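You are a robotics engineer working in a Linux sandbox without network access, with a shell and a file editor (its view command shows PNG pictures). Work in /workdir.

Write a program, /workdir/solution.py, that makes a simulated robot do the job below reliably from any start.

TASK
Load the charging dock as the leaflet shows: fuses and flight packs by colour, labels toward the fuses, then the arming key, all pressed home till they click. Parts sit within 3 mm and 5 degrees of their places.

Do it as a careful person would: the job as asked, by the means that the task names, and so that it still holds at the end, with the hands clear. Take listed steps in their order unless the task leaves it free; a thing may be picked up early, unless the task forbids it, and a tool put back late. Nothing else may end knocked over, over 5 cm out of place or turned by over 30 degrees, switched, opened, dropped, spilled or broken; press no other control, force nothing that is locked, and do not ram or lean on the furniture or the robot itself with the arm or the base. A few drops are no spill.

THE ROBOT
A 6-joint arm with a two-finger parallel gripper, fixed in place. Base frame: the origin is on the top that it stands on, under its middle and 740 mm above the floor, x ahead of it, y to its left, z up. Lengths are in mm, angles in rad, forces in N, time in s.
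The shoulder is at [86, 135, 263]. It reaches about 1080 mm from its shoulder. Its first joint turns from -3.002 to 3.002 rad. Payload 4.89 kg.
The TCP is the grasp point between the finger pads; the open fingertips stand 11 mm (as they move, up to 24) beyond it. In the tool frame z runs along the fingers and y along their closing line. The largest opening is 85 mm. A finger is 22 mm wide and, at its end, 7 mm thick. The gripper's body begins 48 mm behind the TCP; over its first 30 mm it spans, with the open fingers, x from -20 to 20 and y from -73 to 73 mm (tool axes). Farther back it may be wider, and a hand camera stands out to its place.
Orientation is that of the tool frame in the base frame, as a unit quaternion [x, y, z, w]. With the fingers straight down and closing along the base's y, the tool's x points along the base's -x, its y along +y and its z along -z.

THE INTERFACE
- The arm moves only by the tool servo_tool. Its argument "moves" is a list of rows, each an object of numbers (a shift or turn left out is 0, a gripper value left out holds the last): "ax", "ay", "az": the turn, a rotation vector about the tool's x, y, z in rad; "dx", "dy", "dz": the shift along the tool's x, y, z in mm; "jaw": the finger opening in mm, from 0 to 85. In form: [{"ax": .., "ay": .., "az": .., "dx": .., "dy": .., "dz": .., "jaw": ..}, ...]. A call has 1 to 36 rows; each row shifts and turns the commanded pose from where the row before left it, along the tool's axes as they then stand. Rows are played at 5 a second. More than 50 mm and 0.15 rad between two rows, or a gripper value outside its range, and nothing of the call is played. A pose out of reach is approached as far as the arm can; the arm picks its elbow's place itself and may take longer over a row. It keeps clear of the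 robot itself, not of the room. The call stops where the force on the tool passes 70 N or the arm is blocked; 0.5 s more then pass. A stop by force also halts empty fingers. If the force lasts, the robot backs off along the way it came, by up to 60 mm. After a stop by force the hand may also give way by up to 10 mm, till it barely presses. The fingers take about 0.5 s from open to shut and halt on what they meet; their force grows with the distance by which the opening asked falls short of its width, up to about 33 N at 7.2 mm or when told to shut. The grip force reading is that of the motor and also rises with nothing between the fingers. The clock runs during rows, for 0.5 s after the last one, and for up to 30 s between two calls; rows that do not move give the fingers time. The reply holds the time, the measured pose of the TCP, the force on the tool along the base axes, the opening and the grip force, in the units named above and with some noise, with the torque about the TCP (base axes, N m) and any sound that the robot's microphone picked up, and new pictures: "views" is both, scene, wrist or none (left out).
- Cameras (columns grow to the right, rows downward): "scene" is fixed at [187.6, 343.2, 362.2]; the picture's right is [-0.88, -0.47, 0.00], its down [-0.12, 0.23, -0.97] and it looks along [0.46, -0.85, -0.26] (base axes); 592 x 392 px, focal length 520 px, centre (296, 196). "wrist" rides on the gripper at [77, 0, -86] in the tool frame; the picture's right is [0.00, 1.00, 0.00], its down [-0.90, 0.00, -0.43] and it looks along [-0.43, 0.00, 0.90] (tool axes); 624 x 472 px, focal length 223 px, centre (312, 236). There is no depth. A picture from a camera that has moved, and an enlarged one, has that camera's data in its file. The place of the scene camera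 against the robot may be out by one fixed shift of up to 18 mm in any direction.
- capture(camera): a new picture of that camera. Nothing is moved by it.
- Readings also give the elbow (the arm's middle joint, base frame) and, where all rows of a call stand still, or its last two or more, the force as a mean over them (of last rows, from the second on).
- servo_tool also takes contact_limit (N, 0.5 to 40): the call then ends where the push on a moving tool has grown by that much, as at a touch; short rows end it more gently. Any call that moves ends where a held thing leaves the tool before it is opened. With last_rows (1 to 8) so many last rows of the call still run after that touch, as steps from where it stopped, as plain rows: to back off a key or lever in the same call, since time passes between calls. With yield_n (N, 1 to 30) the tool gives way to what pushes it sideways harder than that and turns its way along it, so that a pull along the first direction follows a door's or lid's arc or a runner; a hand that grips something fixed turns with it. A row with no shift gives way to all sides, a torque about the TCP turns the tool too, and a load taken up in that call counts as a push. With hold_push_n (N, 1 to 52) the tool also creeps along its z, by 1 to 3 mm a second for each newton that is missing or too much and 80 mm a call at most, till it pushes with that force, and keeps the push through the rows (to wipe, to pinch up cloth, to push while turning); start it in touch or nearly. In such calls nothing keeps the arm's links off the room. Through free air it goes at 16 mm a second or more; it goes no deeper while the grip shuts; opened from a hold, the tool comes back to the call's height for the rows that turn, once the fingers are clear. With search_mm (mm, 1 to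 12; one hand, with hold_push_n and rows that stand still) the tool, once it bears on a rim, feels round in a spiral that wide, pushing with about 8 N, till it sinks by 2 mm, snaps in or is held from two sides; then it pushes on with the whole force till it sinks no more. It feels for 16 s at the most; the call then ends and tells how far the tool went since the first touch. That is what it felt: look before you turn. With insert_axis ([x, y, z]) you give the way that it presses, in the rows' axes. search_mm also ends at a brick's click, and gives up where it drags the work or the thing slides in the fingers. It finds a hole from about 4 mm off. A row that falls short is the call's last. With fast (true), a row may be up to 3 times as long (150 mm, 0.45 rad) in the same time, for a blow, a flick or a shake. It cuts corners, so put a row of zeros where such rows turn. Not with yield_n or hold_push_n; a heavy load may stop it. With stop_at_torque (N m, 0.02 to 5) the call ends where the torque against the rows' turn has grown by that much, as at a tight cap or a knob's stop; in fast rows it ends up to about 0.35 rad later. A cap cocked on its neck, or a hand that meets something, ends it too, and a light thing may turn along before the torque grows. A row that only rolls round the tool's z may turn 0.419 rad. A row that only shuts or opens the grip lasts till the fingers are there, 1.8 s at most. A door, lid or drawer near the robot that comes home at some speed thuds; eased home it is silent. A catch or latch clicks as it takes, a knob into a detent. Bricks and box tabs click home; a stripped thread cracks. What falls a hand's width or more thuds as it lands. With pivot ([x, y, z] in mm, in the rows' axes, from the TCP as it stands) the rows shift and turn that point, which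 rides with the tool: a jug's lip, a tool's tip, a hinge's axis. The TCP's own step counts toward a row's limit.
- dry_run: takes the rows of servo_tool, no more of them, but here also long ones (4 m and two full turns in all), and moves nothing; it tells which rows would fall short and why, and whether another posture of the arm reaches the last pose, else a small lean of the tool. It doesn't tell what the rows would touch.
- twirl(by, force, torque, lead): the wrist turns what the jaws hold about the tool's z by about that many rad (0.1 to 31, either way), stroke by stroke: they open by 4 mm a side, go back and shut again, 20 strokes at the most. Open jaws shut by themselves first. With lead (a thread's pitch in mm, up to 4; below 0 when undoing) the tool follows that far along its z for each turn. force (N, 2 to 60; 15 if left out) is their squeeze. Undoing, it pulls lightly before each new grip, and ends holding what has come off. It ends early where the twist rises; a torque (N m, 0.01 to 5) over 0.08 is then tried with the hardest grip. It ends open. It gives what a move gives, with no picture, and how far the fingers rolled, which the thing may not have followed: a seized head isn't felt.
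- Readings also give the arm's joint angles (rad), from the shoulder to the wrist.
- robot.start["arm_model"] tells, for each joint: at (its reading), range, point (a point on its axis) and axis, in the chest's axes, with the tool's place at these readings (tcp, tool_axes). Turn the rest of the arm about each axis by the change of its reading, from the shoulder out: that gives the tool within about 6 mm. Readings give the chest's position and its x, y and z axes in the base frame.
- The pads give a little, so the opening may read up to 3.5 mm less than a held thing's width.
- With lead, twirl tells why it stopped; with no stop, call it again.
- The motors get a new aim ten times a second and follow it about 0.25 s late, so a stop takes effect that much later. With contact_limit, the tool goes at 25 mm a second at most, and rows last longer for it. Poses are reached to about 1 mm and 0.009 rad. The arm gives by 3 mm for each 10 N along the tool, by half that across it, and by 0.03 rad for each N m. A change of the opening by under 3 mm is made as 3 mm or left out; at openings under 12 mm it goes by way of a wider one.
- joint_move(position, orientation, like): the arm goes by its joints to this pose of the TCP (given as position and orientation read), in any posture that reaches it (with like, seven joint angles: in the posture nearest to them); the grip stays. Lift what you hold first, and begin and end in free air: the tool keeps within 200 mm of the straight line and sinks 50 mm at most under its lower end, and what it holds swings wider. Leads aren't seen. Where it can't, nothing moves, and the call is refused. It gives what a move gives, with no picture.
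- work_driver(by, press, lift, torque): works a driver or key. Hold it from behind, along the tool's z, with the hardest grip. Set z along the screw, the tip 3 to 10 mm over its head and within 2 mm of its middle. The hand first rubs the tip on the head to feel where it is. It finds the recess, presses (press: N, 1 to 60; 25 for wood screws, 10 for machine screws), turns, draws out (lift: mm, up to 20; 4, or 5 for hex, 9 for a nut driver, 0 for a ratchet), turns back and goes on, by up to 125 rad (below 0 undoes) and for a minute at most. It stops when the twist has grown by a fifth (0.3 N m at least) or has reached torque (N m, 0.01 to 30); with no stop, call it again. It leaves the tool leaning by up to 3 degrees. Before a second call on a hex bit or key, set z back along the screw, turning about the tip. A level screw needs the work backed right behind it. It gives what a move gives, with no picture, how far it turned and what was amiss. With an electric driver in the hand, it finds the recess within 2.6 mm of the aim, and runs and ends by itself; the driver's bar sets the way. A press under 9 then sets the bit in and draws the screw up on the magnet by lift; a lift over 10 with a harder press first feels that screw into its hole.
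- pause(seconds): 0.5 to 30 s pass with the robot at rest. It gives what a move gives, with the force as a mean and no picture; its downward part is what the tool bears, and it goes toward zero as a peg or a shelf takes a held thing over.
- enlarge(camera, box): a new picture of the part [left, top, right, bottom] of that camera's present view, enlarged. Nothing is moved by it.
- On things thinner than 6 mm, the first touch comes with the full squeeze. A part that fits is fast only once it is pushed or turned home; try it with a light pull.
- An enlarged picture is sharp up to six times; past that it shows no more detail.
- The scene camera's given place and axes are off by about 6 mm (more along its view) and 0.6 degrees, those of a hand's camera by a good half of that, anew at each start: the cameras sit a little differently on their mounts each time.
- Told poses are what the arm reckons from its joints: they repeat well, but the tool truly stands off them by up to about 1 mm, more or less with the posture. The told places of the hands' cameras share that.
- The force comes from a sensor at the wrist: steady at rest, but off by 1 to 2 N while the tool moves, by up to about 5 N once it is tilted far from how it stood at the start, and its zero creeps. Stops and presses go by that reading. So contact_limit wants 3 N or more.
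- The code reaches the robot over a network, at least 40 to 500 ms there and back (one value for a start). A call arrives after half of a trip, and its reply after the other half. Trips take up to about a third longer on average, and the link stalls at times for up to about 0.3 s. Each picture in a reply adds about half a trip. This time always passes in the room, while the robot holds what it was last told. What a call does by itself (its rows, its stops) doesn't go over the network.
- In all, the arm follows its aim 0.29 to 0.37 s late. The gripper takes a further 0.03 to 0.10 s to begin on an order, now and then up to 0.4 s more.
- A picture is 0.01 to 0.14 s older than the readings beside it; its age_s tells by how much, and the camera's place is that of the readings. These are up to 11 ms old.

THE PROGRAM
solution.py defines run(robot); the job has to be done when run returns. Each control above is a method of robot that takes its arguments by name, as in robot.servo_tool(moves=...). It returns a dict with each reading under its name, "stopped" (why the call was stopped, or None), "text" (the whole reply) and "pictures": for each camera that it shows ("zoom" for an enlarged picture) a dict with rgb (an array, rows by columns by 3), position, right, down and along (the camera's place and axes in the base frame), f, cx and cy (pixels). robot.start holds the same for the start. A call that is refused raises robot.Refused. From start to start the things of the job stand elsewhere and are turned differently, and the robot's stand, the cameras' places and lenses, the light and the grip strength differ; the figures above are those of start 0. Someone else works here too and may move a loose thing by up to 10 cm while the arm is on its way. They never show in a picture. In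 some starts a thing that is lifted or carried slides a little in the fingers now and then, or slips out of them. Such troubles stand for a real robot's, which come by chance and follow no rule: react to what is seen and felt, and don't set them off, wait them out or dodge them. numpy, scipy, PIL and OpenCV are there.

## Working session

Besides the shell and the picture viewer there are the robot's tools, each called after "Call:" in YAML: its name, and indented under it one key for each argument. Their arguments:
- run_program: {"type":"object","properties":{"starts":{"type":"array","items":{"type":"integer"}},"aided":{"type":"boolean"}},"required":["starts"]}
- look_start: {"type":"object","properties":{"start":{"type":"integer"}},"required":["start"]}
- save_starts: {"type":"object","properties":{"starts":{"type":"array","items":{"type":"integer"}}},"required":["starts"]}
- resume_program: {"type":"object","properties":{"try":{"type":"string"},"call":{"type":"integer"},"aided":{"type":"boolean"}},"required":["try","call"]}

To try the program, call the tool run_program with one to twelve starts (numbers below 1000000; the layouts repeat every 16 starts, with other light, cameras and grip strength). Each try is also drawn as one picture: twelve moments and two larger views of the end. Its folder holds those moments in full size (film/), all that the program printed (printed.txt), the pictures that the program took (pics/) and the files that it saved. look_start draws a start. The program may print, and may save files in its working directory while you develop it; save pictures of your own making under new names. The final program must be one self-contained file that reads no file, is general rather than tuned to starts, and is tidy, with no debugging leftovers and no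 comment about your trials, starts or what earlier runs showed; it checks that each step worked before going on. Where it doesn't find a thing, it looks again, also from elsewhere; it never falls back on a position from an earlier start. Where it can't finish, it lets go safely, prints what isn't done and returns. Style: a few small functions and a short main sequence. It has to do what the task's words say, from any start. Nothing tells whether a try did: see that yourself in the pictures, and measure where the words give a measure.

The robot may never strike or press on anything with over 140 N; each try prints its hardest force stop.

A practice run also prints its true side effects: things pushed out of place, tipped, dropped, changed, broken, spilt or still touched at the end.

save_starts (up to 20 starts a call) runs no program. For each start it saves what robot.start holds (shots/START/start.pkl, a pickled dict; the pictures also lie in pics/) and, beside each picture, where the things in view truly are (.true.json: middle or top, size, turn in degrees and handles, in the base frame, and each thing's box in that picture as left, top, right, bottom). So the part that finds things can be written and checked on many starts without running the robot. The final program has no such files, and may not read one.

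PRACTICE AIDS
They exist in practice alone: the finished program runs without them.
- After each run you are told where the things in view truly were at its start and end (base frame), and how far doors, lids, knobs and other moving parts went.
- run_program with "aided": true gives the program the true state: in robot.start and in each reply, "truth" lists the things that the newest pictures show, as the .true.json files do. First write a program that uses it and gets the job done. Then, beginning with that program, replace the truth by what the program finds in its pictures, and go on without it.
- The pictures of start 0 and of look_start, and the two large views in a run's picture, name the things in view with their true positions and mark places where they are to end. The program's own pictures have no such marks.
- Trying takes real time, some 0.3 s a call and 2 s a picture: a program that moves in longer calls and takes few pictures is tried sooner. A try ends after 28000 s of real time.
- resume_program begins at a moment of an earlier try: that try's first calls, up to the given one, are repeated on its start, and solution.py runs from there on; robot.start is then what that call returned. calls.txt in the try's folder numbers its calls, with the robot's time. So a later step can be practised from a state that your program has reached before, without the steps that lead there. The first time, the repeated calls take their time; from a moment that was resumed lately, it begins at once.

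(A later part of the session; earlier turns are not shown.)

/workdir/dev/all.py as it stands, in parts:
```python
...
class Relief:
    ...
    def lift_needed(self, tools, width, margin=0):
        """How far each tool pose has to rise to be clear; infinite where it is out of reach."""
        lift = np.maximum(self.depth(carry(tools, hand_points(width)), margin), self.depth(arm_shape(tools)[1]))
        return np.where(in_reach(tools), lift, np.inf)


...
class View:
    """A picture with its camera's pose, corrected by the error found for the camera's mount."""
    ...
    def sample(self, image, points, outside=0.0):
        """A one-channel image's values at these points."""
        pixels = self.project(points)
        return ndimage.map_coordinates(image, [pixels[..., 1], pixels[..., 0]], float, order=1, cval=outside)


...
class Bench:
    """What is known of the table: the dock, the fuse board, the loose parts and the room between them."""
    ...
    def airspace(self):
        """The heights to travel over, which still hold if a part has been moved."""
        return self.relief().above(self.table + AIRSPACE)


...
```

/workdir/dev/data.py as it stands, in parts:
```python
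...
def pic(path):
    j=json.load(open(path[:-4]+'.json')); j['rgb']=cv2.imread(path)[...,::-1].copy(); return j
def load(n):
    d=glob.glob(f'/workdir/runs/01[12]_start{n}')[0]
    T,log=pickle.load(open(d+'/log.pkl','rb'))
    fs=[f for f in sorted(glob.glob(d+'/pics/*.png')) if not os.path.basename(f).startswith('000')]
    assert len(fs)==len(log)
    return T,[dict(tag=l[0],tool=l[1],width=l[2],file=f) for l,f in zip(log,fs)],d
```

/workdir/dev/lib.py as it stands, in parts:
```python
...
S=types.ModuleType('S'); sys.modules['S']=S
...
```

```bash
cd /workdir && cat runs/013_start35/log.txt; echo ------; cat runs/013_start36/log.txt; ls runs/013_start35 runs/013_start35/pics | head -150
```

```text
board score 0.76
calibrated [1017.  -187.7  -24.6] [ 1.7 -4.5  3.7  0.1 -0.3 -0.2] [0.6 0.7 0.6 0.5 0.4]
board score 0.76
survey 0 19 47.2
   no part yellow pack [906.6 -20.5 -51.7] 0.67
   part red pack [ 837.4 -171.5   25.6] 0.48 [0. 0. 1.] yaw -11.37
   part yellow fuse [ 792.8 -347.9   21. ] 0.23 [0. 0. 1.] yaw -172.46
   no part yellow pack [ 824.7 -490.5  -35.8] 1.27
   no part yellow pack [ 839.4 -544.5  -42.2] 1.33
   no part yellow pack [ 884.7 -570.   -49.3] 1.16
   no part green key [ 881.  -436.6  -55.4] inf
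   part blue fuse [ 721.4 -398.1    2.5] 0.19 [ 0. -1.  0.] yaw 119.8
   part red fuse [ 743.1 -271.3    2.8] 0.16 [ 0. -1.  0.] yaw -2.12
   part red fuse [ 841.4 -341.4   10.5] 0.22 [0. 1. 0.] yaw -10.56
   part blue fuse [ 853.1 -289.3   10.5] 0.27 [0. 1. 0.] yaw -33.82
   part green key [ 967.1 -352.2   13.9] 0.19 [0. 0. 1.] yaw 142.66
   no part red fuse [ 979.8 -358.7  -54.3] inf
   part yellow fuse [ 902.1 -139.4    2.6] 0.1 [-0.  1. -0.] yaw 41.57
   part red pack [ 834.9 -100.2   25.5] 0.21 [0. 0. 1.] yaw -106.54
   part blue pack [ 732.9 -197.8   25.3] 0.17 [0. 0. 1.] yaw 49.37
   part yellow pack [728.5  -2.3  25.5] 0.2 [0. 0. 1.] yaw 70.4
   part yellow fuse [1187.3  -76.    25.4] 0.46 [ 0.9 -0.2 -0.4] yaw -116.09
   part blue pack [1321.6 -111.3 -157.7] 0.24 [ 0.2 -0.1  1. ] yaw 18.18
missing Counter({('pack', 'yellow'): 1})
board score 0.76
survey 12 8 304.1
   part blue pack [950.4  27.3  25.5] 0.17 [0. 0. 1.] yaw -118.83
   part yellow pack [908.4 -18.9  25.7] 0.23 [0. 0. 1.] yaw 91.02
   no part yellow pack [ 897.1 -488.2  -39.3] 1.21
   no part yellow pack [ 821.8 -504.4  -24.1] 1.13
   no part yellow pack [ 862.9 -555.   -46.7] 1.38
   no part yellow pack [ 902.1 -524.   -41. ] 1.31
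   no part yellow pack [ 857.8 -557.6  -59. ] 1.21
   no part yellow pack [1203.1  -17.2  -25. ] 0.63
the blue fuse of channel 1 <- fuse [ 853.1 -289.3  -50.1] home 6.99 18.9 [50. 40.]
   line up 48 0.07 [ 0.2 -0.1  0.1] 0.8
   down [-0.1  0.5 -1.2] False [-0.4  2.7  1.5]
   off centre 0.47
   took 18.6 33.2 430.8
   dock 82 0.14 [-0.1  1.2  0.2] 0.12
   in hand 0.51 0.31 [ 2.   0.1 -1.7] 0.13
   probe 0 0 [0.2 0.2 9.4] -> [0.  0.1 5.5] [-0.3 -5.7  5.8] False
   press 6.37 [-5.6  1.2  5.8]
   press 6.37 [-5.9  1.3  6.7]
   press 6.07 [-5.7  1.4  7.5]
   press 5.57 [-4.1  1.2  8.5]
   press 5.27 [-3.9  1.2 10.1]
   press 4.07 [-4.3  1.5 10.8]
   press 3.67 [-4.3  1.3 11.7]
   press 3.17 [-4.2  1.4 13.3]
   press 3.07 [-6.3  1.8 15.5]
   press 2.97 [-7.2  2.2 17.3]
   press 2.97 [-8.2  2.4 20.4]
   seated False [-0.   3.5  2.1] short -0.9 464.3
   press 4.03 [0.  0.2 3.9]
   press 3.63 [ 0.7 -0.3  5.5]
   press -0.07 [-0.7  0.5  2.6]
   dock 112 0.06 [ 0.1 -1.2 -0.1] 0.14
board score 0.79
survey 10 5 511.7
   part blue pack [950.2  27.1  25.7] 0.19 [0. 0. 1.] yaw -119.41
   part yellow pack [908.5 -19.1  25.9] 0.19 [0. 0. 1.] yaw 91.17
   no part yellow pack [ 884.6 -483.1  -40.4] 1.23
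   no part yellow pack [ 900.6 -545.7  -45.8] 0.88
   no part yellow pack [ 904.6 -548.3  -61.1] 1.17
missing Counter({('fuse', 'blue'): 1})
board score 0.79
survey 12 4 617.9
   no part red fuse [ 986.7 -356.3  -30.5] inf
   no part yellow pack [ 836.7 -546.5  -39.5] 1.25
   no part yellow pack [ 828.4 -552.7  -34.1] 1.3
   no part yellow fuse [ 824.7 -513.7  -53.8] 1.16
missing Counter({('fuse', 'blue'): 1})
board score 0.79
survey 12 0 704.5
missing Counter({('fuse', 'blue'): 1})
the blue fuse of channel 1 <- fuse [ 721.4 -398.1  -58. ] [ 910.1 -216.7  -58.1] 8.16 18.9 [15. 15.]
   line up 48 0.1 [-0.   0.1  0. ] 0.59
   down [ 1.  -0.2 -0.4] False [0.3 1.6 1.2]
   off centre 0.93
   took 19.4 30.5 746.2
   in hand 0.28 0.18 [ 0.5 -0.1 -0.9] -6.16
   set [-0.   0.5  0.4] True
   part blue fuse [ 910.1 -216.1    2.3] 0.2 [0. 1. 0.] yaw -45.2
the blue fuse of channel 1 <- fuse [ 910.1 -216.1  -58.3] home 5.99 18.9 [55. 35.]
   line up 48 0.11 [0.  0.1 0.1] 0.01
   down [ 0.5  0.1 -0.1] True [0.5 4.9 0. ]
   off centre -0.3
   took 18.6 32.4 798.1
   dock 100 0.28 [-0.2  2.2  0.1] 0.8
   in hand 0.85 0.47 [ 7.1  0.  -8. ] -15.11
   in hand 1.36 0.09 [ 13.1  -0.  -15. ] -21.07
   set [ 0.3 -0.9 45.9] False
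   no part blue fuse [926.1 -88.7 -53.2] inf
------
board score 0.8
calibrated [ 821.  -142.3   35.1] [ 2.6 -1.3  7.3  0.2  0.2 -0.1] [1.  1.5 1.2 0.8 0.7]
board score 0.81
survey 0 20 40.2
   part blue pack [954.8   7.2  25.4] 0.22 [0. 0. 1.] yaw -99.6
   part yellow pack [891.8   8.7  25.6] 0.29 [0. 0. 1.] yaw -128.22
   part red pack [814.8  -2.9  25.9] 0.22 [0. 0. 1.] yaw -156.34
   part green key [ 619.5 -105.8   13.5] 0.26 [0. 0. 1.] yaw -49.26
   no part red fuse [ 546.4 -335.4   24.6] inf
   no part red fuse [618.7 -43.7   1.7] inf
      heard thud, thud, thud, thud
   no part yellow fuse [686.   -2.2  10. ] inf
   no part red fuse [693.4  39.8   9.8] inf
   no part blue fuse [777.2  93.1  23.4] inf
   no part red fuse [826.2  71.7  23.5] inf
   travel gap 111.96 stopped in row 6: the arm was blocked (forearm on something outside); the commanded pose is now the measured one [748.3 176.5 135.1] [696.5 128.9  99. ] 522.59 -2.25
   travel gap 21.8 stopped in row 4: the arm was blocked (forearm on something outside); the commanded pose is now the measured one [705.  133.5 113.1] [696.5 128.9  99. ] 522.59 -2.25
      heard thud
   travel gap 12.58 None [883.2  61.1 141.5] [881.3  59.9 134.6] 776.74 -2.28
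   travel gap 12.88 None [883.1  61.5 140.6] [881.3  59.9 134.6] 776.74 -2.28
   travel gap 11.35 None [882.9  61.7 140.9] [881.3  59.9 134.6] 776.74 -2.28
   travel gap 35.38 None [882.4  57.5 181.6] [882.9  61.7 200.9] 786.74 -2.28
runs/013_start35:
calls.txt
dump.pkl
film
film.png
log.txt
pics
printed.txt
solution.py

runs/013_start35/pics:
000_scene.json
000_scene.png
000_wrist.json
000_wrist.png
004_wrist.json
004_wrist.png
007_wrist.json
007_wrist.png
009_wrist.json
009_wrist.png
012_wrist.json
012_wrist.png
015_wrist.json
015_wrist.png
017_wrist.json
017_wrist.png
020_wrist.json
020_wrist.png
022_wrist.json
022_wrist.png
024_wrist.json
024_wrist.png
027_wrist.json
027_wrist.png
029_wrist.json
029_wrist.png
032_wrist.json
032_wrist.png
034_wrist.json
034_wrist.png
037_zoom.json
037_zoom.png
039_zoom.json
039_zoom.png
042_zoom.json
042_zoom.png
044_zoom.json
044_zoom.png
047_zoom.json
047_zoom.png
049_zoom.json
049_zoom.png
052_zoom.json
052_zoom.png
054_zoom.json
054_zoom.png
057_zoom.json
057_zoom.png
059_zoom.json
059_zoom.png
062_zoom.json
062_zoom.png
064_zoom.json
064_zoom.png
067_zoom.json
067_zoom.png
069_zoom.json
069_zoom.png
072_zoom.json
072_zoom.png
075_zoom.json
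075_zoom.png
077_zoom.json
077_zoom.png
079_zoom.json
079_zoom.png
082_zoom.json
082_zoom.png
084_zoom.json
084_zoom.png
086_zoom.json
086_zoom.png
089_zoom.json
089_zoom.png
091_zoom.json
091_zoom.png
093_zoom.json
093_zoom.png
096_zoom.json
096_zoom.png
098_zoom.json
098_zoom.png
100_zoom.json
100_zoom.png
103_zoom.json
103_zoom.png
105_zoom.json
105_zoom.png
107_zoom.json
107_zoom.png
110_zoom.json
110_zoom.png
112_zoom.json
112_zoom.png
114_zoom.json
114_zoom.png
117_zoom.json
117_zoom.png
119_zoom.json
119_zoom.png
122_zoom.json
122_zoom.png
124_zoom.json
124_zoom.png
126_zoom.json
126_zoom.png
128_zoom.json
128_zoom.png
131_zoom.json
131_zoom.png
133_zoom.json
133_zoom.png
135_zoom.json
135_zoom.png
137_zoom.json
137_zoom.png
140_zoom.json
140_zoom.png
142_zoom.json
142_zoom.png
144_zoom.json
144_zoom.png
146_zoom.json
146_zoom.png
149_zoom.json
149_zoom.png
151_zoom.json
151_zoom.png
153_zoom.json
153_zoom.png
155_zoom.json
155_zoom.png
158_zoom.json
158_zoom.png
160_zoom.json
160_zoom.png
163_zoom.json
163_zoom.png
165_zoom.json
```

```bash
cd /workdir && cat dev/build.py dev/lib.py dev/data.py dev/fake.py dev/t6.py dev/t9.py dev/t10.py; cat runs/013_start34/log.txt; cat runs/013_start45/log.txt
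```

```text
import glob,sys
s=''.join(open(f).read() for f in sorted(glob.glob('/workdir/src/[a-z]_*.py')))
if 'final' in sys.argv: s=''.join(l for l in s.splitlines(True) if '#DBG' not in l)
else: s=s.replace("LOG = sys.stdout;","LOG = open('log.txt', 'w');")
open('/workdir/solution.py','w').write(s); compile(s,'s','exec'); print(len(s.splitlines()),'lines')
import glob,types,sys,numpy as np
sys.path.insert(0,'/workdir/dev')
from data import *
S=types.ModuleType('S'); sys.modules['S']=S
exec(compile(''.join(open(f).read() for f in sorted(glob.glob('/workdir/src/[a-z]_*.py'))),'/workdir/dev/all.py','exec'),S.__dict__)
open('/workdir/dev/all.py','w').write(''.join(open(f).read() for f in sorted(glob.glob('/workdir/src/[a-z]_*.py'))))
np.set_printoptions(precision=2,suppress=True,linewidth=220)
import pickle,json,glob,os,sys,numpy as np,cv2
sys.path.insert(0,'/workdir')
def pic(path):
    j=json.load(open(path[:-4]+'.json')); j['rgb']=cv2.imread(path)[...,::-1].copy(); return j
def load(n):
    d=glob.glob(f'/workdir/runs/01[12]_start{n}')[0]
    T,log=pickle.load(open(d+'/log.pkl','rb'))
    fs=[f for f in sorted(glob.glob(d+'/pics/*.png')) if not os.path.basename(f).startswith('000')]
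    assert len(fs)==len(log)
    return T,[dict(tag=l[0],tool=l[1],width=l[2],file=f) for l,f in zip(log,fs)],d
# kinematic dry run of the looking phase with stand-in pictures (checks for code errors only)
from lib import *
from scipy.spatial.transform import Rotation as Rot
class Fake:
    class Refused(Exception): pass
    def __init__(s,n):
        s.start=pickle.load(open(f'/workdir/shots/{n}/start.pkl','rb'))
        s.p=np.array(s.start['position']); s.R=Rot.from_quat(s.start['orientation']); s.t=0; s.n=0; s.w=85; s.path=[]
    def rep(s): return dict(position=s.p.tolist(),orientation=s.R.as_quat().tolist(),width=s.w,contact_force=[0,0,0],stopped=None,clock=s.t,pictures={k:s.start['pictures']['wrist'] for k in('wrist','zoom')})
    def servo_tool(s,moves,**k):
        assert 1<=len(moves)<=36
        for m in moves:
            d=np.array([m.get(k,0) for k in('dx','dy','dz')]); a=np.array([m.get(k,0) for k in('ax','ay','az')])
            assert np.linalg.norm(d)<=50 and np.linalg.norm(a)<=.15
            s.p=s.p+s.R.apply(d); s.R=s.R*Rot.from_rotvec(a); s.w=m.get('jaw',s.w); s.path.append((s.p,s.R.as_matrix()))
        s.t+=.2*len(moves)+.8; return s.rep()
    def capture(s,**k): s.n+=1; return s.rep()
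    enlarge=capture
if __name__=='__main__':
    import time
    W=pickle.load(open('/workdir/dev/worlds.pkl','rb'))
    for n in map(int,sys.argv[1:]):
        f=Fake(n); t=time.time(); arm=S.Arm(f); dock,cols,board,parts=W[n+16]; B=S.Bench(dock,cols,board); out=''
        S.travel(arm,next(S.lookouts(arm)),S.Relief.level(S.SKY),85)
        for roll, swing, slant in ((-2, 0, 0), (-1, 1.1, 0.6), (0, 0, 0.6), (1, -1.1, 0.6), (2, 0, 0.1)):
            side = S.turn(S.UP, swing) @ (np.sin(slant) * B.front + np.cos(slant) * S.UP)
            S.look(arm,B,S.row_ends(dock),side,240,like=S.tool_pose(dock[:3,3]+150*side,-side,float(roll))); out+=f' {S.roll_of(arm.tool):.1f}/{np.degrees(np.arccos(min(1,-arm.tool[2,2]))):.0f}'
        out+=f' t={f.t:.0f} |'
        for x in range(-300,301,100):
            S.look(arm,B,np.array([B.spot(x,-90),B.spot(x,340)]),S.UP,290); c=(arm.tool@S.CAMERA)[:3,3]-B.spot(x,125); out+=f' {S.roll_of(arm.tool):.1f}/{np.degrees(np.arccos(S.unit(c)[2])):.0f}'
        P=S.pose(np.array([r for p,r in f.path]),np.array([p for p,r in f.path]))
        print(n,round(f.t),f.n,round(time.time()-t,1),'unreach',(~S.in_reach(P)).sum(),'zmax',P[:,2,3].max().round(),out)
from lib import *
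import time
cal=pickle.load(open('/workdir/dev/cal.pkl','rb'))
for n in range(16,32):
    T,L,d=load(n); w,dock,mount=cal[n]; table=dock[2,3]-36
    vs=[S.View(pic(l['file']),w,mount) for l in L if l['tag']=='survey']
    parts=[t for t in T if t['name'].split()[-1] in('fuse','pack','key')]; got=set(); t0=time.time(); good=[]; bad=[]
    front=np.sign(np.mean([(np.array(t['centre'])-dock[:3,3])@dock[:3,1] for t in parts]))
    for col in S.COLOURS+('green',):
        for place,size,seen in S.sightings(vs,col,table):
            loc=(place-dock[:3,3])@dock[:3,:3]
            if abs(loc[0])<135 and abs(loc[1])<62 and n!=19: continue
            fits=[]
            for kind in (('key',) if col=='green' else ('fuse','pack')):
                p=S.Part(kind,col,S.pose(place=place)); sc=S.fit_part(p,seen)
                if sc<9: sc=S.fit_part(p,seen)
                fits.append((sc,p))
            sc,p=min(fits,key=lambda f:f[0])
            m=[i for i,t in enumerate(parts) if np.linalg.norm(p.place-t['centre'])<12 and t['name'].split()[-1]==p.kind and t['name'].split()[0].replace('arming','green')==col]
            if m and m[0] not in got:
                got.add(m[0]); e=np.linalg.norm((p.place-parts[m[0]]['centre'])[:2])
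                good.append(f"{p.kind[0]}{size:.0f}/{sc:.2f}/{len(seen)}"+(f'!{e:.0f}' if e>(4.5 if p.kind=='fuse' else 2) else ''))
            else: bad.append(f"{col[0]}{p.kind[0]}{size:.0f}/{sc:.2f}/{len(seen)}@{loc[0]:.0f},{loc[1]*front:.0f},{p.place[2]-table:.0f}")
    print(n,round(time.time()-t0,1),'missing',[(parts[i]['name'],parts[i]['centre']) for i in range(13) if i not in got],'\n  ',' '.join(good),'\n   BAD',' '.join(b for b in bad if 'inf' not in b and float(b.split('/')[1])<1.0),len(bad),flush=True)
# build benches from the data set
from lib import *
import time
cal=pickle.load(open('/workdir/dev/cal.pkl','rb')); boards=pickle.load(open('/workdir/dev/boards.pkl','rb')); out={}
for n in range(16,32):
    T,L,d=load(n); w,dock,mount=cal[n]
    v=S.View(pic(L[0]['file']),S.white_of(pic(L[0]['file']))); r=S.dock_in(v); b=S.board_in([v],r[0][:3,3],r[0][2,3]-36)
    print(n,None if b is None else (b-boards[n])[:3,3],end='; ')
    B=S.Bench(dock,r[1],boards[n]); parts=[]
    for i,t in enumerate(T):
        kind=t['name'].split()[-1]; col=t['name'].split()[0].replace('arming','green')
        if kind not in('fuse','pack','key'): continue
        zs=[S.View(pic(l['file']),w,mount) for l in L if l['tag']==('part',i)]
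        if kind=='fuse':
            p=S.Part(kind,col,S.pose(place=t['centre'])); S.fit_part(p,zs); S.fit_part(p,zs); S.orient(p,zs,B.ground_under(p.place))
        else: p=S.Part(kind,col,S.pose(S.turn(S.UP,np.radians(t['yaw'])),[*t['centre'][:2],B.table+(25 if kind=='pack' else 13.9)]))
        parts.append((kind,col,p.frame))
    out[n]=(dock,r[1],boards[n],parts)
pickle.dump(out,open('/workdir/dev/worlds.pkl','wb'))
from lib import *
import time
W=pickle.load(open('/workdir/dev/worlds.pkl','rb'))
def d(t): return f"{np.degrees(np.arccos(min(1,-t[2,2]))):.0f}"
for n in map(int,sys.argv[1:]):
    dock,cols,board,parts=W[n]; B=S.Bench(dock,cols,board); B.loose=[S.Part(*p) for p in parts]; B.stands=np.array([p.place for p in B.loose]); out=''; t0=time.time()
    for slot in B.slots:
        for k in range(5):
            try: m=S.next_move(B,slot)
            except S.Trouble as e: out+=f' !!{e}'; break
            g=m.grasp.tools
            out+=f' {m.part.kind[0]}{m.grasp.widths:.0f}/{m.grasp.openings:.0f}:{d(m.part.frame@g)}>{d(m.frame@g)}({m.cost:.1f})'+('' if m.home else '~')
            if m.home: B.loose.remove(m.part); slot.filled=True; break
            m.part.frame=m.frame if m.part.kind!='fuse' else min(S.twins(m.part,S.rests(m.part,m.frame[:3,3]*[1,1,0]+S.UP*B.table)),key=lambda f:S.angle_between(f,m.frame))
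    print(n,round(time.time()-t0),out,flush=True)
board score 0.75
calibrated [ 681.8 -217.7   36.1] [-0.8  0.2 -4.6  0.2 -0.3 -0.2] [0.8 0.8 2.  1.  1.9]
board score 0.77
survey 0 23 44.1
   part yellow pack [892.7   6.6  25.5] 0.29 [0. 0. 1.] yaw 157.78
   part blue pack [ 936.  -229.7   25.3] 0.11 [0. 0. 1.] yaw -167.51
   no part red pack [ 885.7 -342.2   13.1] 0.97
   no part yellow fuse [ 844.6 -368.8   24.6] inf
   no part blue fuse [ 812.8 -367.    25.1] inf
   no part blue fuse [ 625.8 -416.3   10.3] inf
   no part yellow fuse [ 515.9 -158.2   18.1] inf
   part green key [ 517.9 -158.2   13.5] 0.35 [0. 0. 1.] yaw 161.73
   part red fuse [544.1 -96.2   2.3] 0.13 [ 0. -1.  0.] yaw -26.27
   part blue fuse [ 591.7 -105.6    2.2] 0.2 [-0.  1. -0.] yaw -97.76
   part yellow fuse [ 694.5 -105.     2.7] 0.19 [ 0. -1. -0.] yaw -82.11
   part red pack [ 733.8 -102.9   25.3] 0.19 [0. 0. 1.] yaw 40.39
   part yellow pack [739.3 -17.5  25.3] 0.33 [0. 0. 1.] yaw 125.35
   part red pack [812.6  29.8  25.3] 0.21 [0. 0. 1.] yaw -136.48
   part blue pack [704.5  35.4  25.8] 0.22 [0. 0. 1.] yaw 6.2
   part blue fuse [671.4  78.3   2.4] 0.34 [ 0. -1. -0.] yaw 164.97
   part red fuse [620.9  -8.6  10.4] 0.1 [0. 1. 0.] yaw -80.77
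   part yellow fuse [542.1  55.7   5.7] 0.18 [ 0.  0. -1.] yaw 166.86
   no part yellow pack [420.4 -41.9  33.3] 1.18
   no part yellow pack [409.9 -92.   20.5] 1.22
   no part yellow pack [368.2 -49.1  35.3] 1.27
   no part yellow pack [374.1 -67.9  -3.8] 1.24
   travel gap 169.17 None [477.9 -33.  198. ] [318.9 -24.9 201.3] 173.31 -1.75
   travel gap 183.18 None [483.1 -39.2 200.9] [318.9 -24.9 201.3] 173.31 -1.75
   travel gap 184.91 None [482.4 -40.4 200.9] [318.9 -24.9 201.3] 173.31 -1.75
board score 0.82
calibrated [ 693.7 -123.    35.6] [ 0.2  2.8 -2.9  0.2  0.5  0.3] [1.  0.5 0.8 1.9 1.7]
board score 0.85
survey 0 16 34.9
   part yellow pack [928.6  90.5  26. ] 0.19 [0. 0. 1.] yaw 11.26
   part yellow pack [854.4  29.   25.3] 0.18 [0. 0. 1.] yaw -41.37
   part yellow fuse [737.3   8.2   2.2] 0.16 [0. 1. 0.] yaw -47.88
   part red pack [687.4  -0.1  25.2] 0.21 [0. 0. 1.] yaw -32.15
   part green key [524.9 -66.6  13.5] 0.21 [0. 0. 1.] yaw 55.29
   no part yellow pack [420.8  17.8  20.7] 1.24
   part blue fuse [551.5  -4.6   2.4] 0.16 [ 0. -1. -0.] yaw -23.01
   part blue pack [765.5  89.2  25.7] 0.19 [0. 0. 1.] yaw 21.56
   part blue pack [847.5  90.4  25.5] 0.16 [0. 0. 1.] yaw 42.58
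   part red pack [786.5 146.7  25.8] 0.23 [0. 0. 1.] yaw 178.21
   part red fuse [712.5 156.5   2.3] 0.13 [ 0. -1. -0.] yaw -123.08
   part blue fuse [584.8 177.7   2.3] 0.14 [0. 1. 0.] yaw -147.64
   part red fuse [560.3  93.   10.2] 0.11 [0. 1. 0.] yaw 165.85
   part yellow fuse [540.5 120.1  21.4] 0.15 [0. 0. 1.] yaw 179.94
   no part yellow pack [365.9   0.2  10. ] 1.08
   travel gap 178.69 None [457.9  41.2 172.4] [308.5  18.2 178.4] 174.23 -2.12
   travel gap 170.92 None [463.7  31.1 178.7] [308.5  18.2 178.4] 174.23 -2.12
   travel gap 169.59 None [464.   29.9 178.4] [308.5  18.2 178.4] 174.23 -2.12
```

View /workdir/runs/013_start36/film.png

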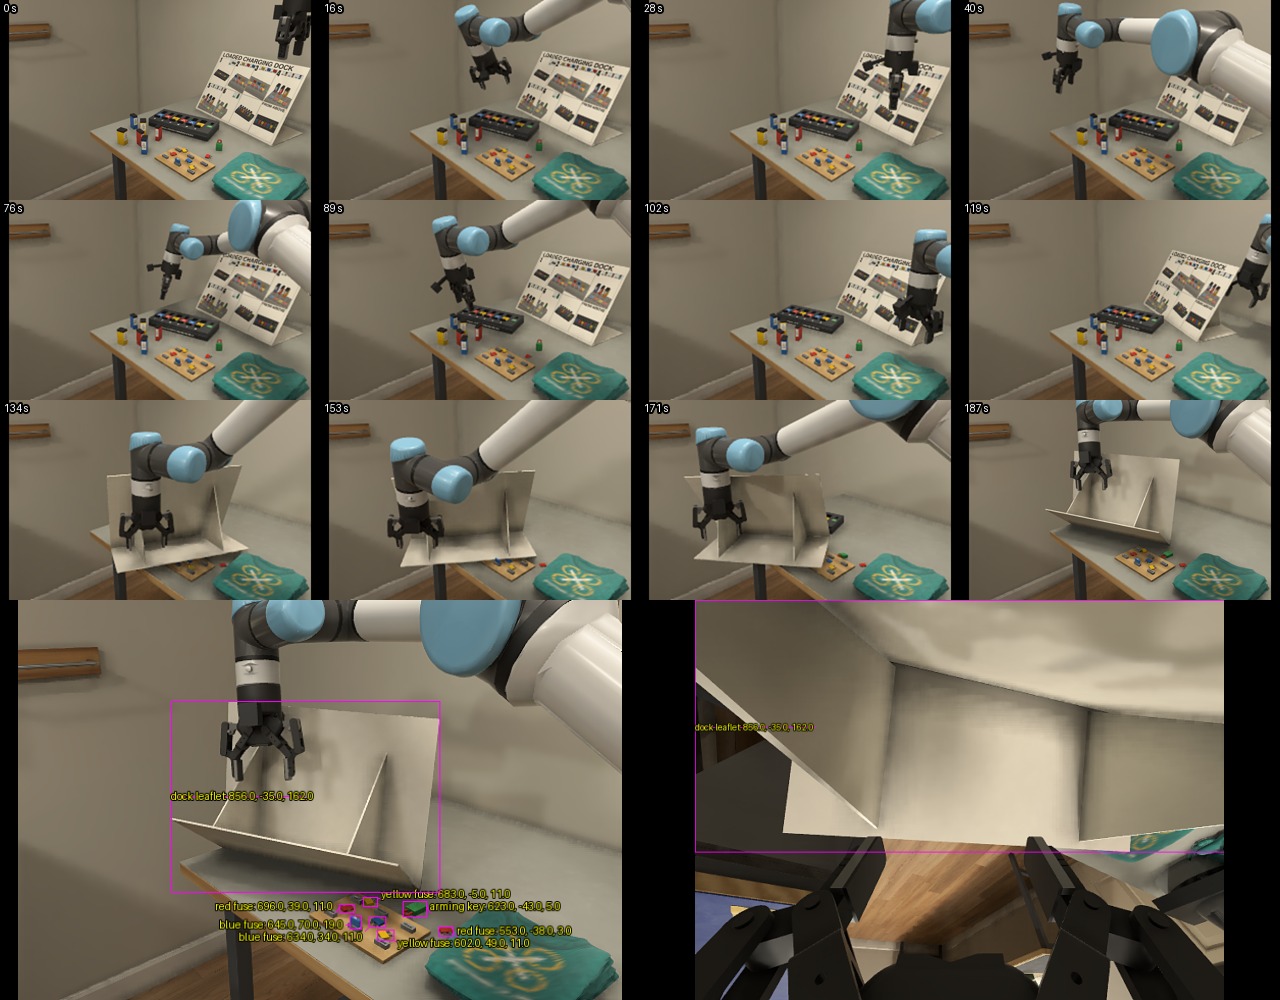

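```bash
cd /workdir && cat runs/013_start36/calls.txt | sed -n 40,90p | cut -c1-260; cat runs/013_start36/printed.txt
```

```text
40 89.4 s enlarge
41 92.2 s servo_tool
42 92.4 s enlarge
43 95.1 s servo_tool
44 95.3 s enlarge
45 98.7 s servo_tool
46 99.0 s enlarge
47 101.9 s servo_tool
48 102.1 s enlarge
49 105.6 s servo_tool
50 105.8 s enlarge
51 108.0 s servo_tool
52 108.2 s enlarge
53 110.8 s servo_tool
54 111.0 s enlarge
55 119.3 s servo_tool
56 119.5 s enlarge
57 123.8 s servo_tool
58 124.0 s enlarge
59 127.0 s servo_tool
60 127.2 s enlarge
61 130.1 s servo_tool
62 130.3 s enlarge
63 133.7 s servo_tool
64 134.0 s enlarge
65 137.0 s servo_tool
66 137.2 s enlarge
67 140.1 s servo_tool
68 140.3 s enlarge
69 143.6 s servo_tool
70 143.8 s enlarge
71 146.6 s servo_tool
72 146.8 s enlarge
73 149.8 s servo_tool
74 150.1 s enlarge
75 153.2 s servo_tool
76 153.3 s enlarge
77 156.1 s servo_tool
78 156.3 s enlarge
79 159.1 s servo_tool
80 159.4 s enlarge
81 162.1 s servo_tool
82 162.3 s enlarge
83 165.2 s servo_tool
84 165.4 s enlarge
85 168.0 s servo_tool
86 168.2 s enlarge
87 171.2 s servo_tool
88 171.4 s enlarge
89 174.4 s servo_tool
90 175.9 s servo_tool
Stopped, as the arm did not get to its place (None). Not home: the blue fuse of channel 1, the red fuse of channel 2, the yellow fuse of channel 3, the red fuse of channel 4, the blue fuse of channel 5, the yellow fuse of channel 6, the blue pack of channel 1, the red pack of channel 2, the yellow pack of channel 3, the red pack of channel 4, the blue pack of channel 5, the yellow pack of channel 6, the arming key.
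```

```bash
cd /workdir && cat > dev/t14.py <<'E'
from lib import *
W=pickle.load(open('/workdir/dev/worlds.pkl','rb'))
d='/workdir/runs/013_start36/pics/'
dock,cols,board,parts=W[20]
print(dock[:3,3],board[:3,3])
B=S.Bench(dock,cols,board)
print(B.front)
for n in range(48,68,2):
    p=pic(d+f'{n:03d}_zoom.png'); v=S.View(p,np.ones(3)); tool=v.told@np.linalg.inv(S.CAMERA)
    o=tool[:3,3]-B.middle
    print(n,tool[:3,3],'along',o@np.cross(B.front,S.UP),'ahead',o@B.front,'z axis',tool[:3,2],'lift',B.airspace().lift_needed(tool,85,12))
E
python3 dev/t14.py; cat runs/013_start36/pics/000_scene.json | head -40; ls runs/013_start36/film
```

```text
[ 821.47 -141.91   35.64] [645.27  40.21   7.64]
[-0.28  0.96 -0.  ]
{"position": [154.0, 568.6, 469.1], "right": [-0.6645, -0.7473, 0.0], "down": [-0.2574, 0.2289, -0.9388], "along": [0.7015, -0.6238, -0.3445], "f": 508.5, "cx": 296.0, "cy": 196.0, "age_s": 0.114}00_0s.png
01_16s.png
02_28s.png
03_40s.png
04_76s.png
05_89s.png
06_102s.png
07_119s.png
08_134s.png
09_153s.png
10_171s.png
11_187s.pngTraceback (most recent call last):
  File "/workdir/dev/t14.py", line 9, in <module>
    p=pic(d+f'{n:03d}_zoom.png'); v=S.View(p,np.ones(3)); tool=v.told@np.linalg.inv(S.CAMERA)
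  File "/workdir/dev/data.py", line 4, in pic
    j=json.load(open(path[:-4]+'.json')); j['rgb']=cv2.imread(path)[...,::-1].copy(); return j
                ~~~~^^^^^^^^^^^^^^^^^^^
FileNotFoundError: [Errno 2] No such file or directory: '/workdir/runs/013_start36/pics/048_zoom.json'
```

```bash
cd /workdir && ls runs/013_start36/pics | grep png | tr '\n' ' '; sed -i 's/for n in range(48,68,2):/for n in sorted(int(os.path.basename(f)[:3]) for f in glob.glob(d+"*_zoom.png"))[6:20]:/' dev/t14.py; python3 dev/t14.py
```

```text
000_scene.png 000_wrist.png 002_wrist.png 005_wrist.png 007_wrist.png 010_wrist.png 012_wrist.png 015_wrist.png 017_wrist.png 020_wrist.png 022_wrist.png 024_wrist.png 027_wrist.png 029_wrist.png 032_wrist.png 035_zoom.png 037_zoom.png 040_zoom.png 042_zoom.png 045_zoom.png 047_zoom.png 050_zoom.png 052_zoom.png 055_zoom.png 057_zoom.png 060_zoom.png 062_zoom.png 065_zoom.png 067_zoom.png 070_zoom.png 072_zoom.png 075_zoom.png 077_zoom.png 080_zoom.png 082_zoom.png 084_zoom.png 087_zoom.png 089_zoom.png 091_zoom.png 094_zoom.png 096_zoom.png 098_zoom.png 101_zoom.png 103_zoom.png 105_zoom.png 108_zoom.png 112_zoom.png [ 821.47 -141.91   35.64] [645.27  40.21   7.64]
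[-0.28  0.96 -0.  ]
50 [845.96  34.55 141.53] along 72.94778944894907 ahead 162.52871795736627 z axis [ 0.   -0.25 -0.97] lift -51.17163036681953
52 [661.24 -71.31 112.26] along -134.0305990769001 ahead 112.66724912457912 z axis [ 0.25  0.01 -0.97] lift -15.193941512493296
55 [ 825.79 -180.69  103.26] along -6.725820983004058 ahead -38.4406053479123 z axis [ 0.13  0.21 -0.97] lift -14.4195809074929
57 [644.24 -63.8  125.76] along -148.24251167521518 ahead 124.64140810655975 z axis [-0.22 -0.12 -0.97] lift -30.913769736017827
60 [ 462.95 -153.76  107.7 ] along -347.4812395072877 ahead 89.0878133627816 z axis [ 0. -0. -1.] lift -22.288757249572797
62 [ 563.89 -259.62  106.79] along -280.2451872942114 ahead -40.82008175101117 z axis [-0.  0. -1.] lift -21.356101096627384
65 [ 567.68 -257.83  137.  ] along -276.11544110377486 ahead -40.16685627802788 z axis [-0.21  0.13 -0.97] lift -41.777040801117494
67 [ 378.44 -267.49  103.04] along -460.4776670730977 ahead 3.5883371782481994 z axis [ 0.22  0.12 -0.97] lift -13.182176545375597
70 [ 547.11 -356.05  146.13] along -323.3767059415389 ahead -128.68097156634 z axis [ 0.24  0.   -0.97] lift -4.292242084477323
72 [608.38 130.89  95.78] along -128.10980589827713 ahead 321.5790687958582 z axis [ 0. -0. -1.] lift -10.328060370200376
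75 [470.43  43.6   96.41] along -285.0001651092369 ahead 276.4395663866047 z axis [ 0.  0. -1.] lift -10.912884331645287
77 [668.47 -86.67 116.53] along -131.39221560754325 ahead 95.89678341739493 z axis [ 0.12  0.21 -0.97] lift -23.654608952576126
80 [667.26 170.46 106.09] along -60.5050107807351 ahead 343.061964235774 z axis [ 0.  0. -1.] lift -20.48273747459578
82 [527.59  74.62 105.43] along -221.43930594772885 ahead 290.198966218686 z axis [-0. -0. -1.] lift -19.907464039982557
```

View /workdir/runs/013_start36/film/07_119s.png

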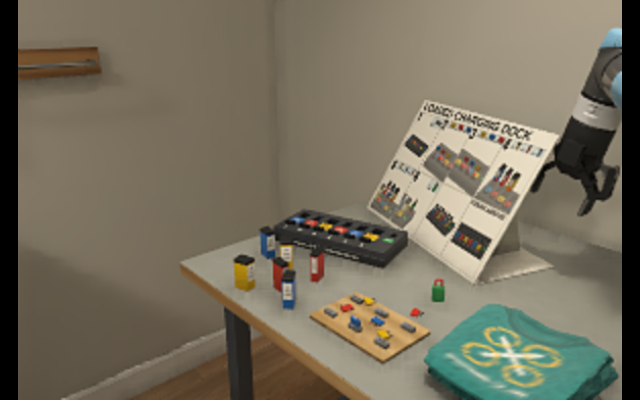

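```bash
cd /workdir && cat > dev/t15.py <<'E'
from lib import *
W=pickle.load(open('/workdir/dev/worlds.pkl','rb'))
for n in range(16,32):
    T,L,d=load(n); dock,cols,board,parts=W[n]; B=S.Bench(dock,cols,board); ax=np.cross(B.front,S.UP)
    s=f'{n-16} dock {dock[:3,3].round()} yaw {np.degrees(np.arctan2(dock[1,0],dock[0,0])):.0f} front {np.degrees(np.arctan2(B.front[1],B.front[0])):.0f} sgn {B.front@dock[:3,1]:.0f} robot {(-B.middle@ax):.0f},{-B.middle@B.front:.0f}'
    for t in T:
        if t['name'].split()[-1] in('fuse','pack','key','dock'): continue
        o=np.array(t.get('centre',t.get('top')))-B.middle
        s+=f" | {t['name']} {o@ax:.0f},{o@B.front:.0f},{o[2]+36:.0f} yaw {t.get('yaw')} {t.get('size')}"
    print(s)
print(T[:3])
E
python3 dev/t15.py
```

```text
0 dock [ 464. -521.   36.] yaw 142 front 52 sgn -1 robot -687,121 | dock leaflet -100,-216,133 yaw 134.0 [420.0, 193.0, 265.0] | folded teal t-shirt -349,146,31 yaw 136.0 [189.0, 229.0, 21.0]
1 dock [ 557. -359.   35.] yaw 132 front 42 sgn -1 robot -639,-174 | folded teal t-shirt -321,109,32 yaw 136.0 [189.0, 229.0, 21.0] | folded teal t-shirt -327,104,11 yaw 134.0 [189.0, 229.0, 21.0]
2 dock [ 682. -218.   36.] yaw -172 front 98 sgn -1 robot -645,312 | dock leaflet -0,-212,133 yaw -175.0 [420.0, 193.0, 265.0] | folded teal t-shirt -278,174,31 yaw -179.0 [189.0, 229.0, 21.0]
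3 dock [1016. -187.  -26.] yaw -99 front 171 sgn -1 robot 26,1033
4 dock [ 821. -142.   36.] yaw -164 front 106 sgn -1 robot -749,366 | folded teal t-shirt -343,211,31 yaw -179.0 [189.0, 229.0, 21.0] | folded teal t-shirt -351,210,10 yaw 179.0 [189.0, 229.0, 21.0]
5 dock [728. -70.  35.] yaw -180 front 90 sgn -1 robot -728,73 | folded teal t-shirt -345,87,32 yaw -179.0 [189.0, 229.0, 21.0] | folded teal t-shirt -352,83,11 yaw 179.0 [189.0, 229.0, 21.0]
6 dock [ 780. -175.   36.] yaw -2 front 88 sgn 1 robot -785,153 | folded teal t-shirt -400,79,31 yaw -179.0 [189.0, 229.0, 21.0] | folded teal t-shirt -407,75,10 yaw 179.0 [189.0, 229.0, 21.0]
7 dock [1009. -202.  -24.] yaw -77 front -167 sgn -1 robot 423,938
8 dock [ 719. -127.   35.] yaw -178 front 92 sgn -1 robot -715,150 | folded teal t-shirt -331,153,32 yaw -179.0 [189.0, 229.0, 21.0] | folded teal t-shirt -338,149,11 yaw 179.0 [189.0, 229.0, 21.0]
9 dock [1000. -129.  -25.] yaw 93 front -177 sgn 1 robot 174,993 | duster 183,753,65 yaw None None
10 dock [788. -62.  36.] yaw -1 front 89 sgn 1 robot -789,46 | folded teal t-shirt -357,120,31 yaw -179.0 [189.0, 229.0, 21.0] | folded teal t-shirt -364,116,10 yaw 179.0 [189.0, 229.0, 21.0]
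11 dock [ 528. -451.   35.] yaw 135 front 45 sgn -1 robot -693,-56 | folded teal t-shirt -360,110,32 yaw 136.0 [189.0, 229.0, 21.0] | folded teal t-shirt -368,106,11 yaw 134.0 [189.0, 229.0, 21.0]
12 dock [ 298. -591.   36.] yaw 132 front 42 sgn -1 robot -637,176 | dock leaflet -112,-224,133 yaw 146.0 [420.0, 193.0, 265.0]
13 dock [ 693. -122.   36.] yaw -174 front 96 sgn -1 robot -677,194 | folded teal t-shirt -294,169,31 yaw -179.0 [189.0, 229.0, 21.0] | folded teal t-shirt -302,166,10 yaw 179.0 [189.0, 229.0, 21.0]
14 dock [ 987. -175.  -25.] yaw -88 front -178 sgn -1 robot 212,979
15 dock [ 804. -202.   35.] yaw -176 front 94 sgn -1 robot -789,256 | folded teal t-shirt -312,139,32 yaw -179.0 [189.0, 229.0, 21.0] | folded teal t-shirt -320,135,11 yaw 179.0 [189.0, 229.0, 21.0]
[{'name': 'charging dock', 'centre': [805.0, -201.0, 22.0], 'size': [260.0, 124.0, 44.0], 'yaw': -176.0, 'tilt': 0, 'foot_top_z': [0.0, 44.0]}, {'name': 'blue fuse', 'centre': [714.0, -51.0, 11.0], 'size': [19.0, 5.0, 19.0], 'yaw': -118.0, 'tilt': 90, 'foot_top_z': [8.0, 13.0]}, {'name': 'blue flight pack', 'centre': [1052.0, -107.0, 29.0], 'size': [19.0, 30.0, 58.0], 'yaw': -132.0, 'tilt': 0, 'foot_top_z': [0.0, 58.0]}]
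```

```bash
cd /workdir && cat > dev/t16.py <<'E'
from lib import *
W=pickle.load(open('/workdir/dev/worlds.pkl','rb')); cal=pickle.load(open('/workdir/dev/cal.pkl','rb'))
tiles=[]
for n in range(16,32):
    T,L,d=load(n); dock,cols,board,parts=W[n]; B=S.Bench(dock,cols,board); ax=np.cross(B.front,S.UP); w,_,mount=cal[n]
    v=S.View(pic(L[0]['file']),w,mount)
    a,b=np.meshgrid(np.arange(-500,500,2.5),np.arange(-350,400,2.5))
    P=B.middle*[1,1,0]+B.table*S.UP+a[...,None]*ax+b[...,None]*B.front
    im=np.stack([v.sample(v.rgb[...,i],P) for i in range(3)],-1).clip(0,255).astype(np.uint8).copy()
    for y in(-72,-150,0): cv2.line(im,(0,int((y+350)/2.5)),(400,int((y+350)/2.5)),(255,0,255),1)
    for x in(-300,0,300): cv2.line(im,(int((x+500)/2.5),0),(int((x+500)/2.5),300),(255,0,255),1)
    cv2.putText(im,str(n-16),(5,20),0,.7,(255,255,0),2); tiles.append(im)
cv2.imwrite('/tmp/o.png',np.vstack([np.hstack(tiles[i:i+4]) for i in range(0,16,4)])[...,::-1])
E
python3 dev/t16.py
```

```text
(no output)
```

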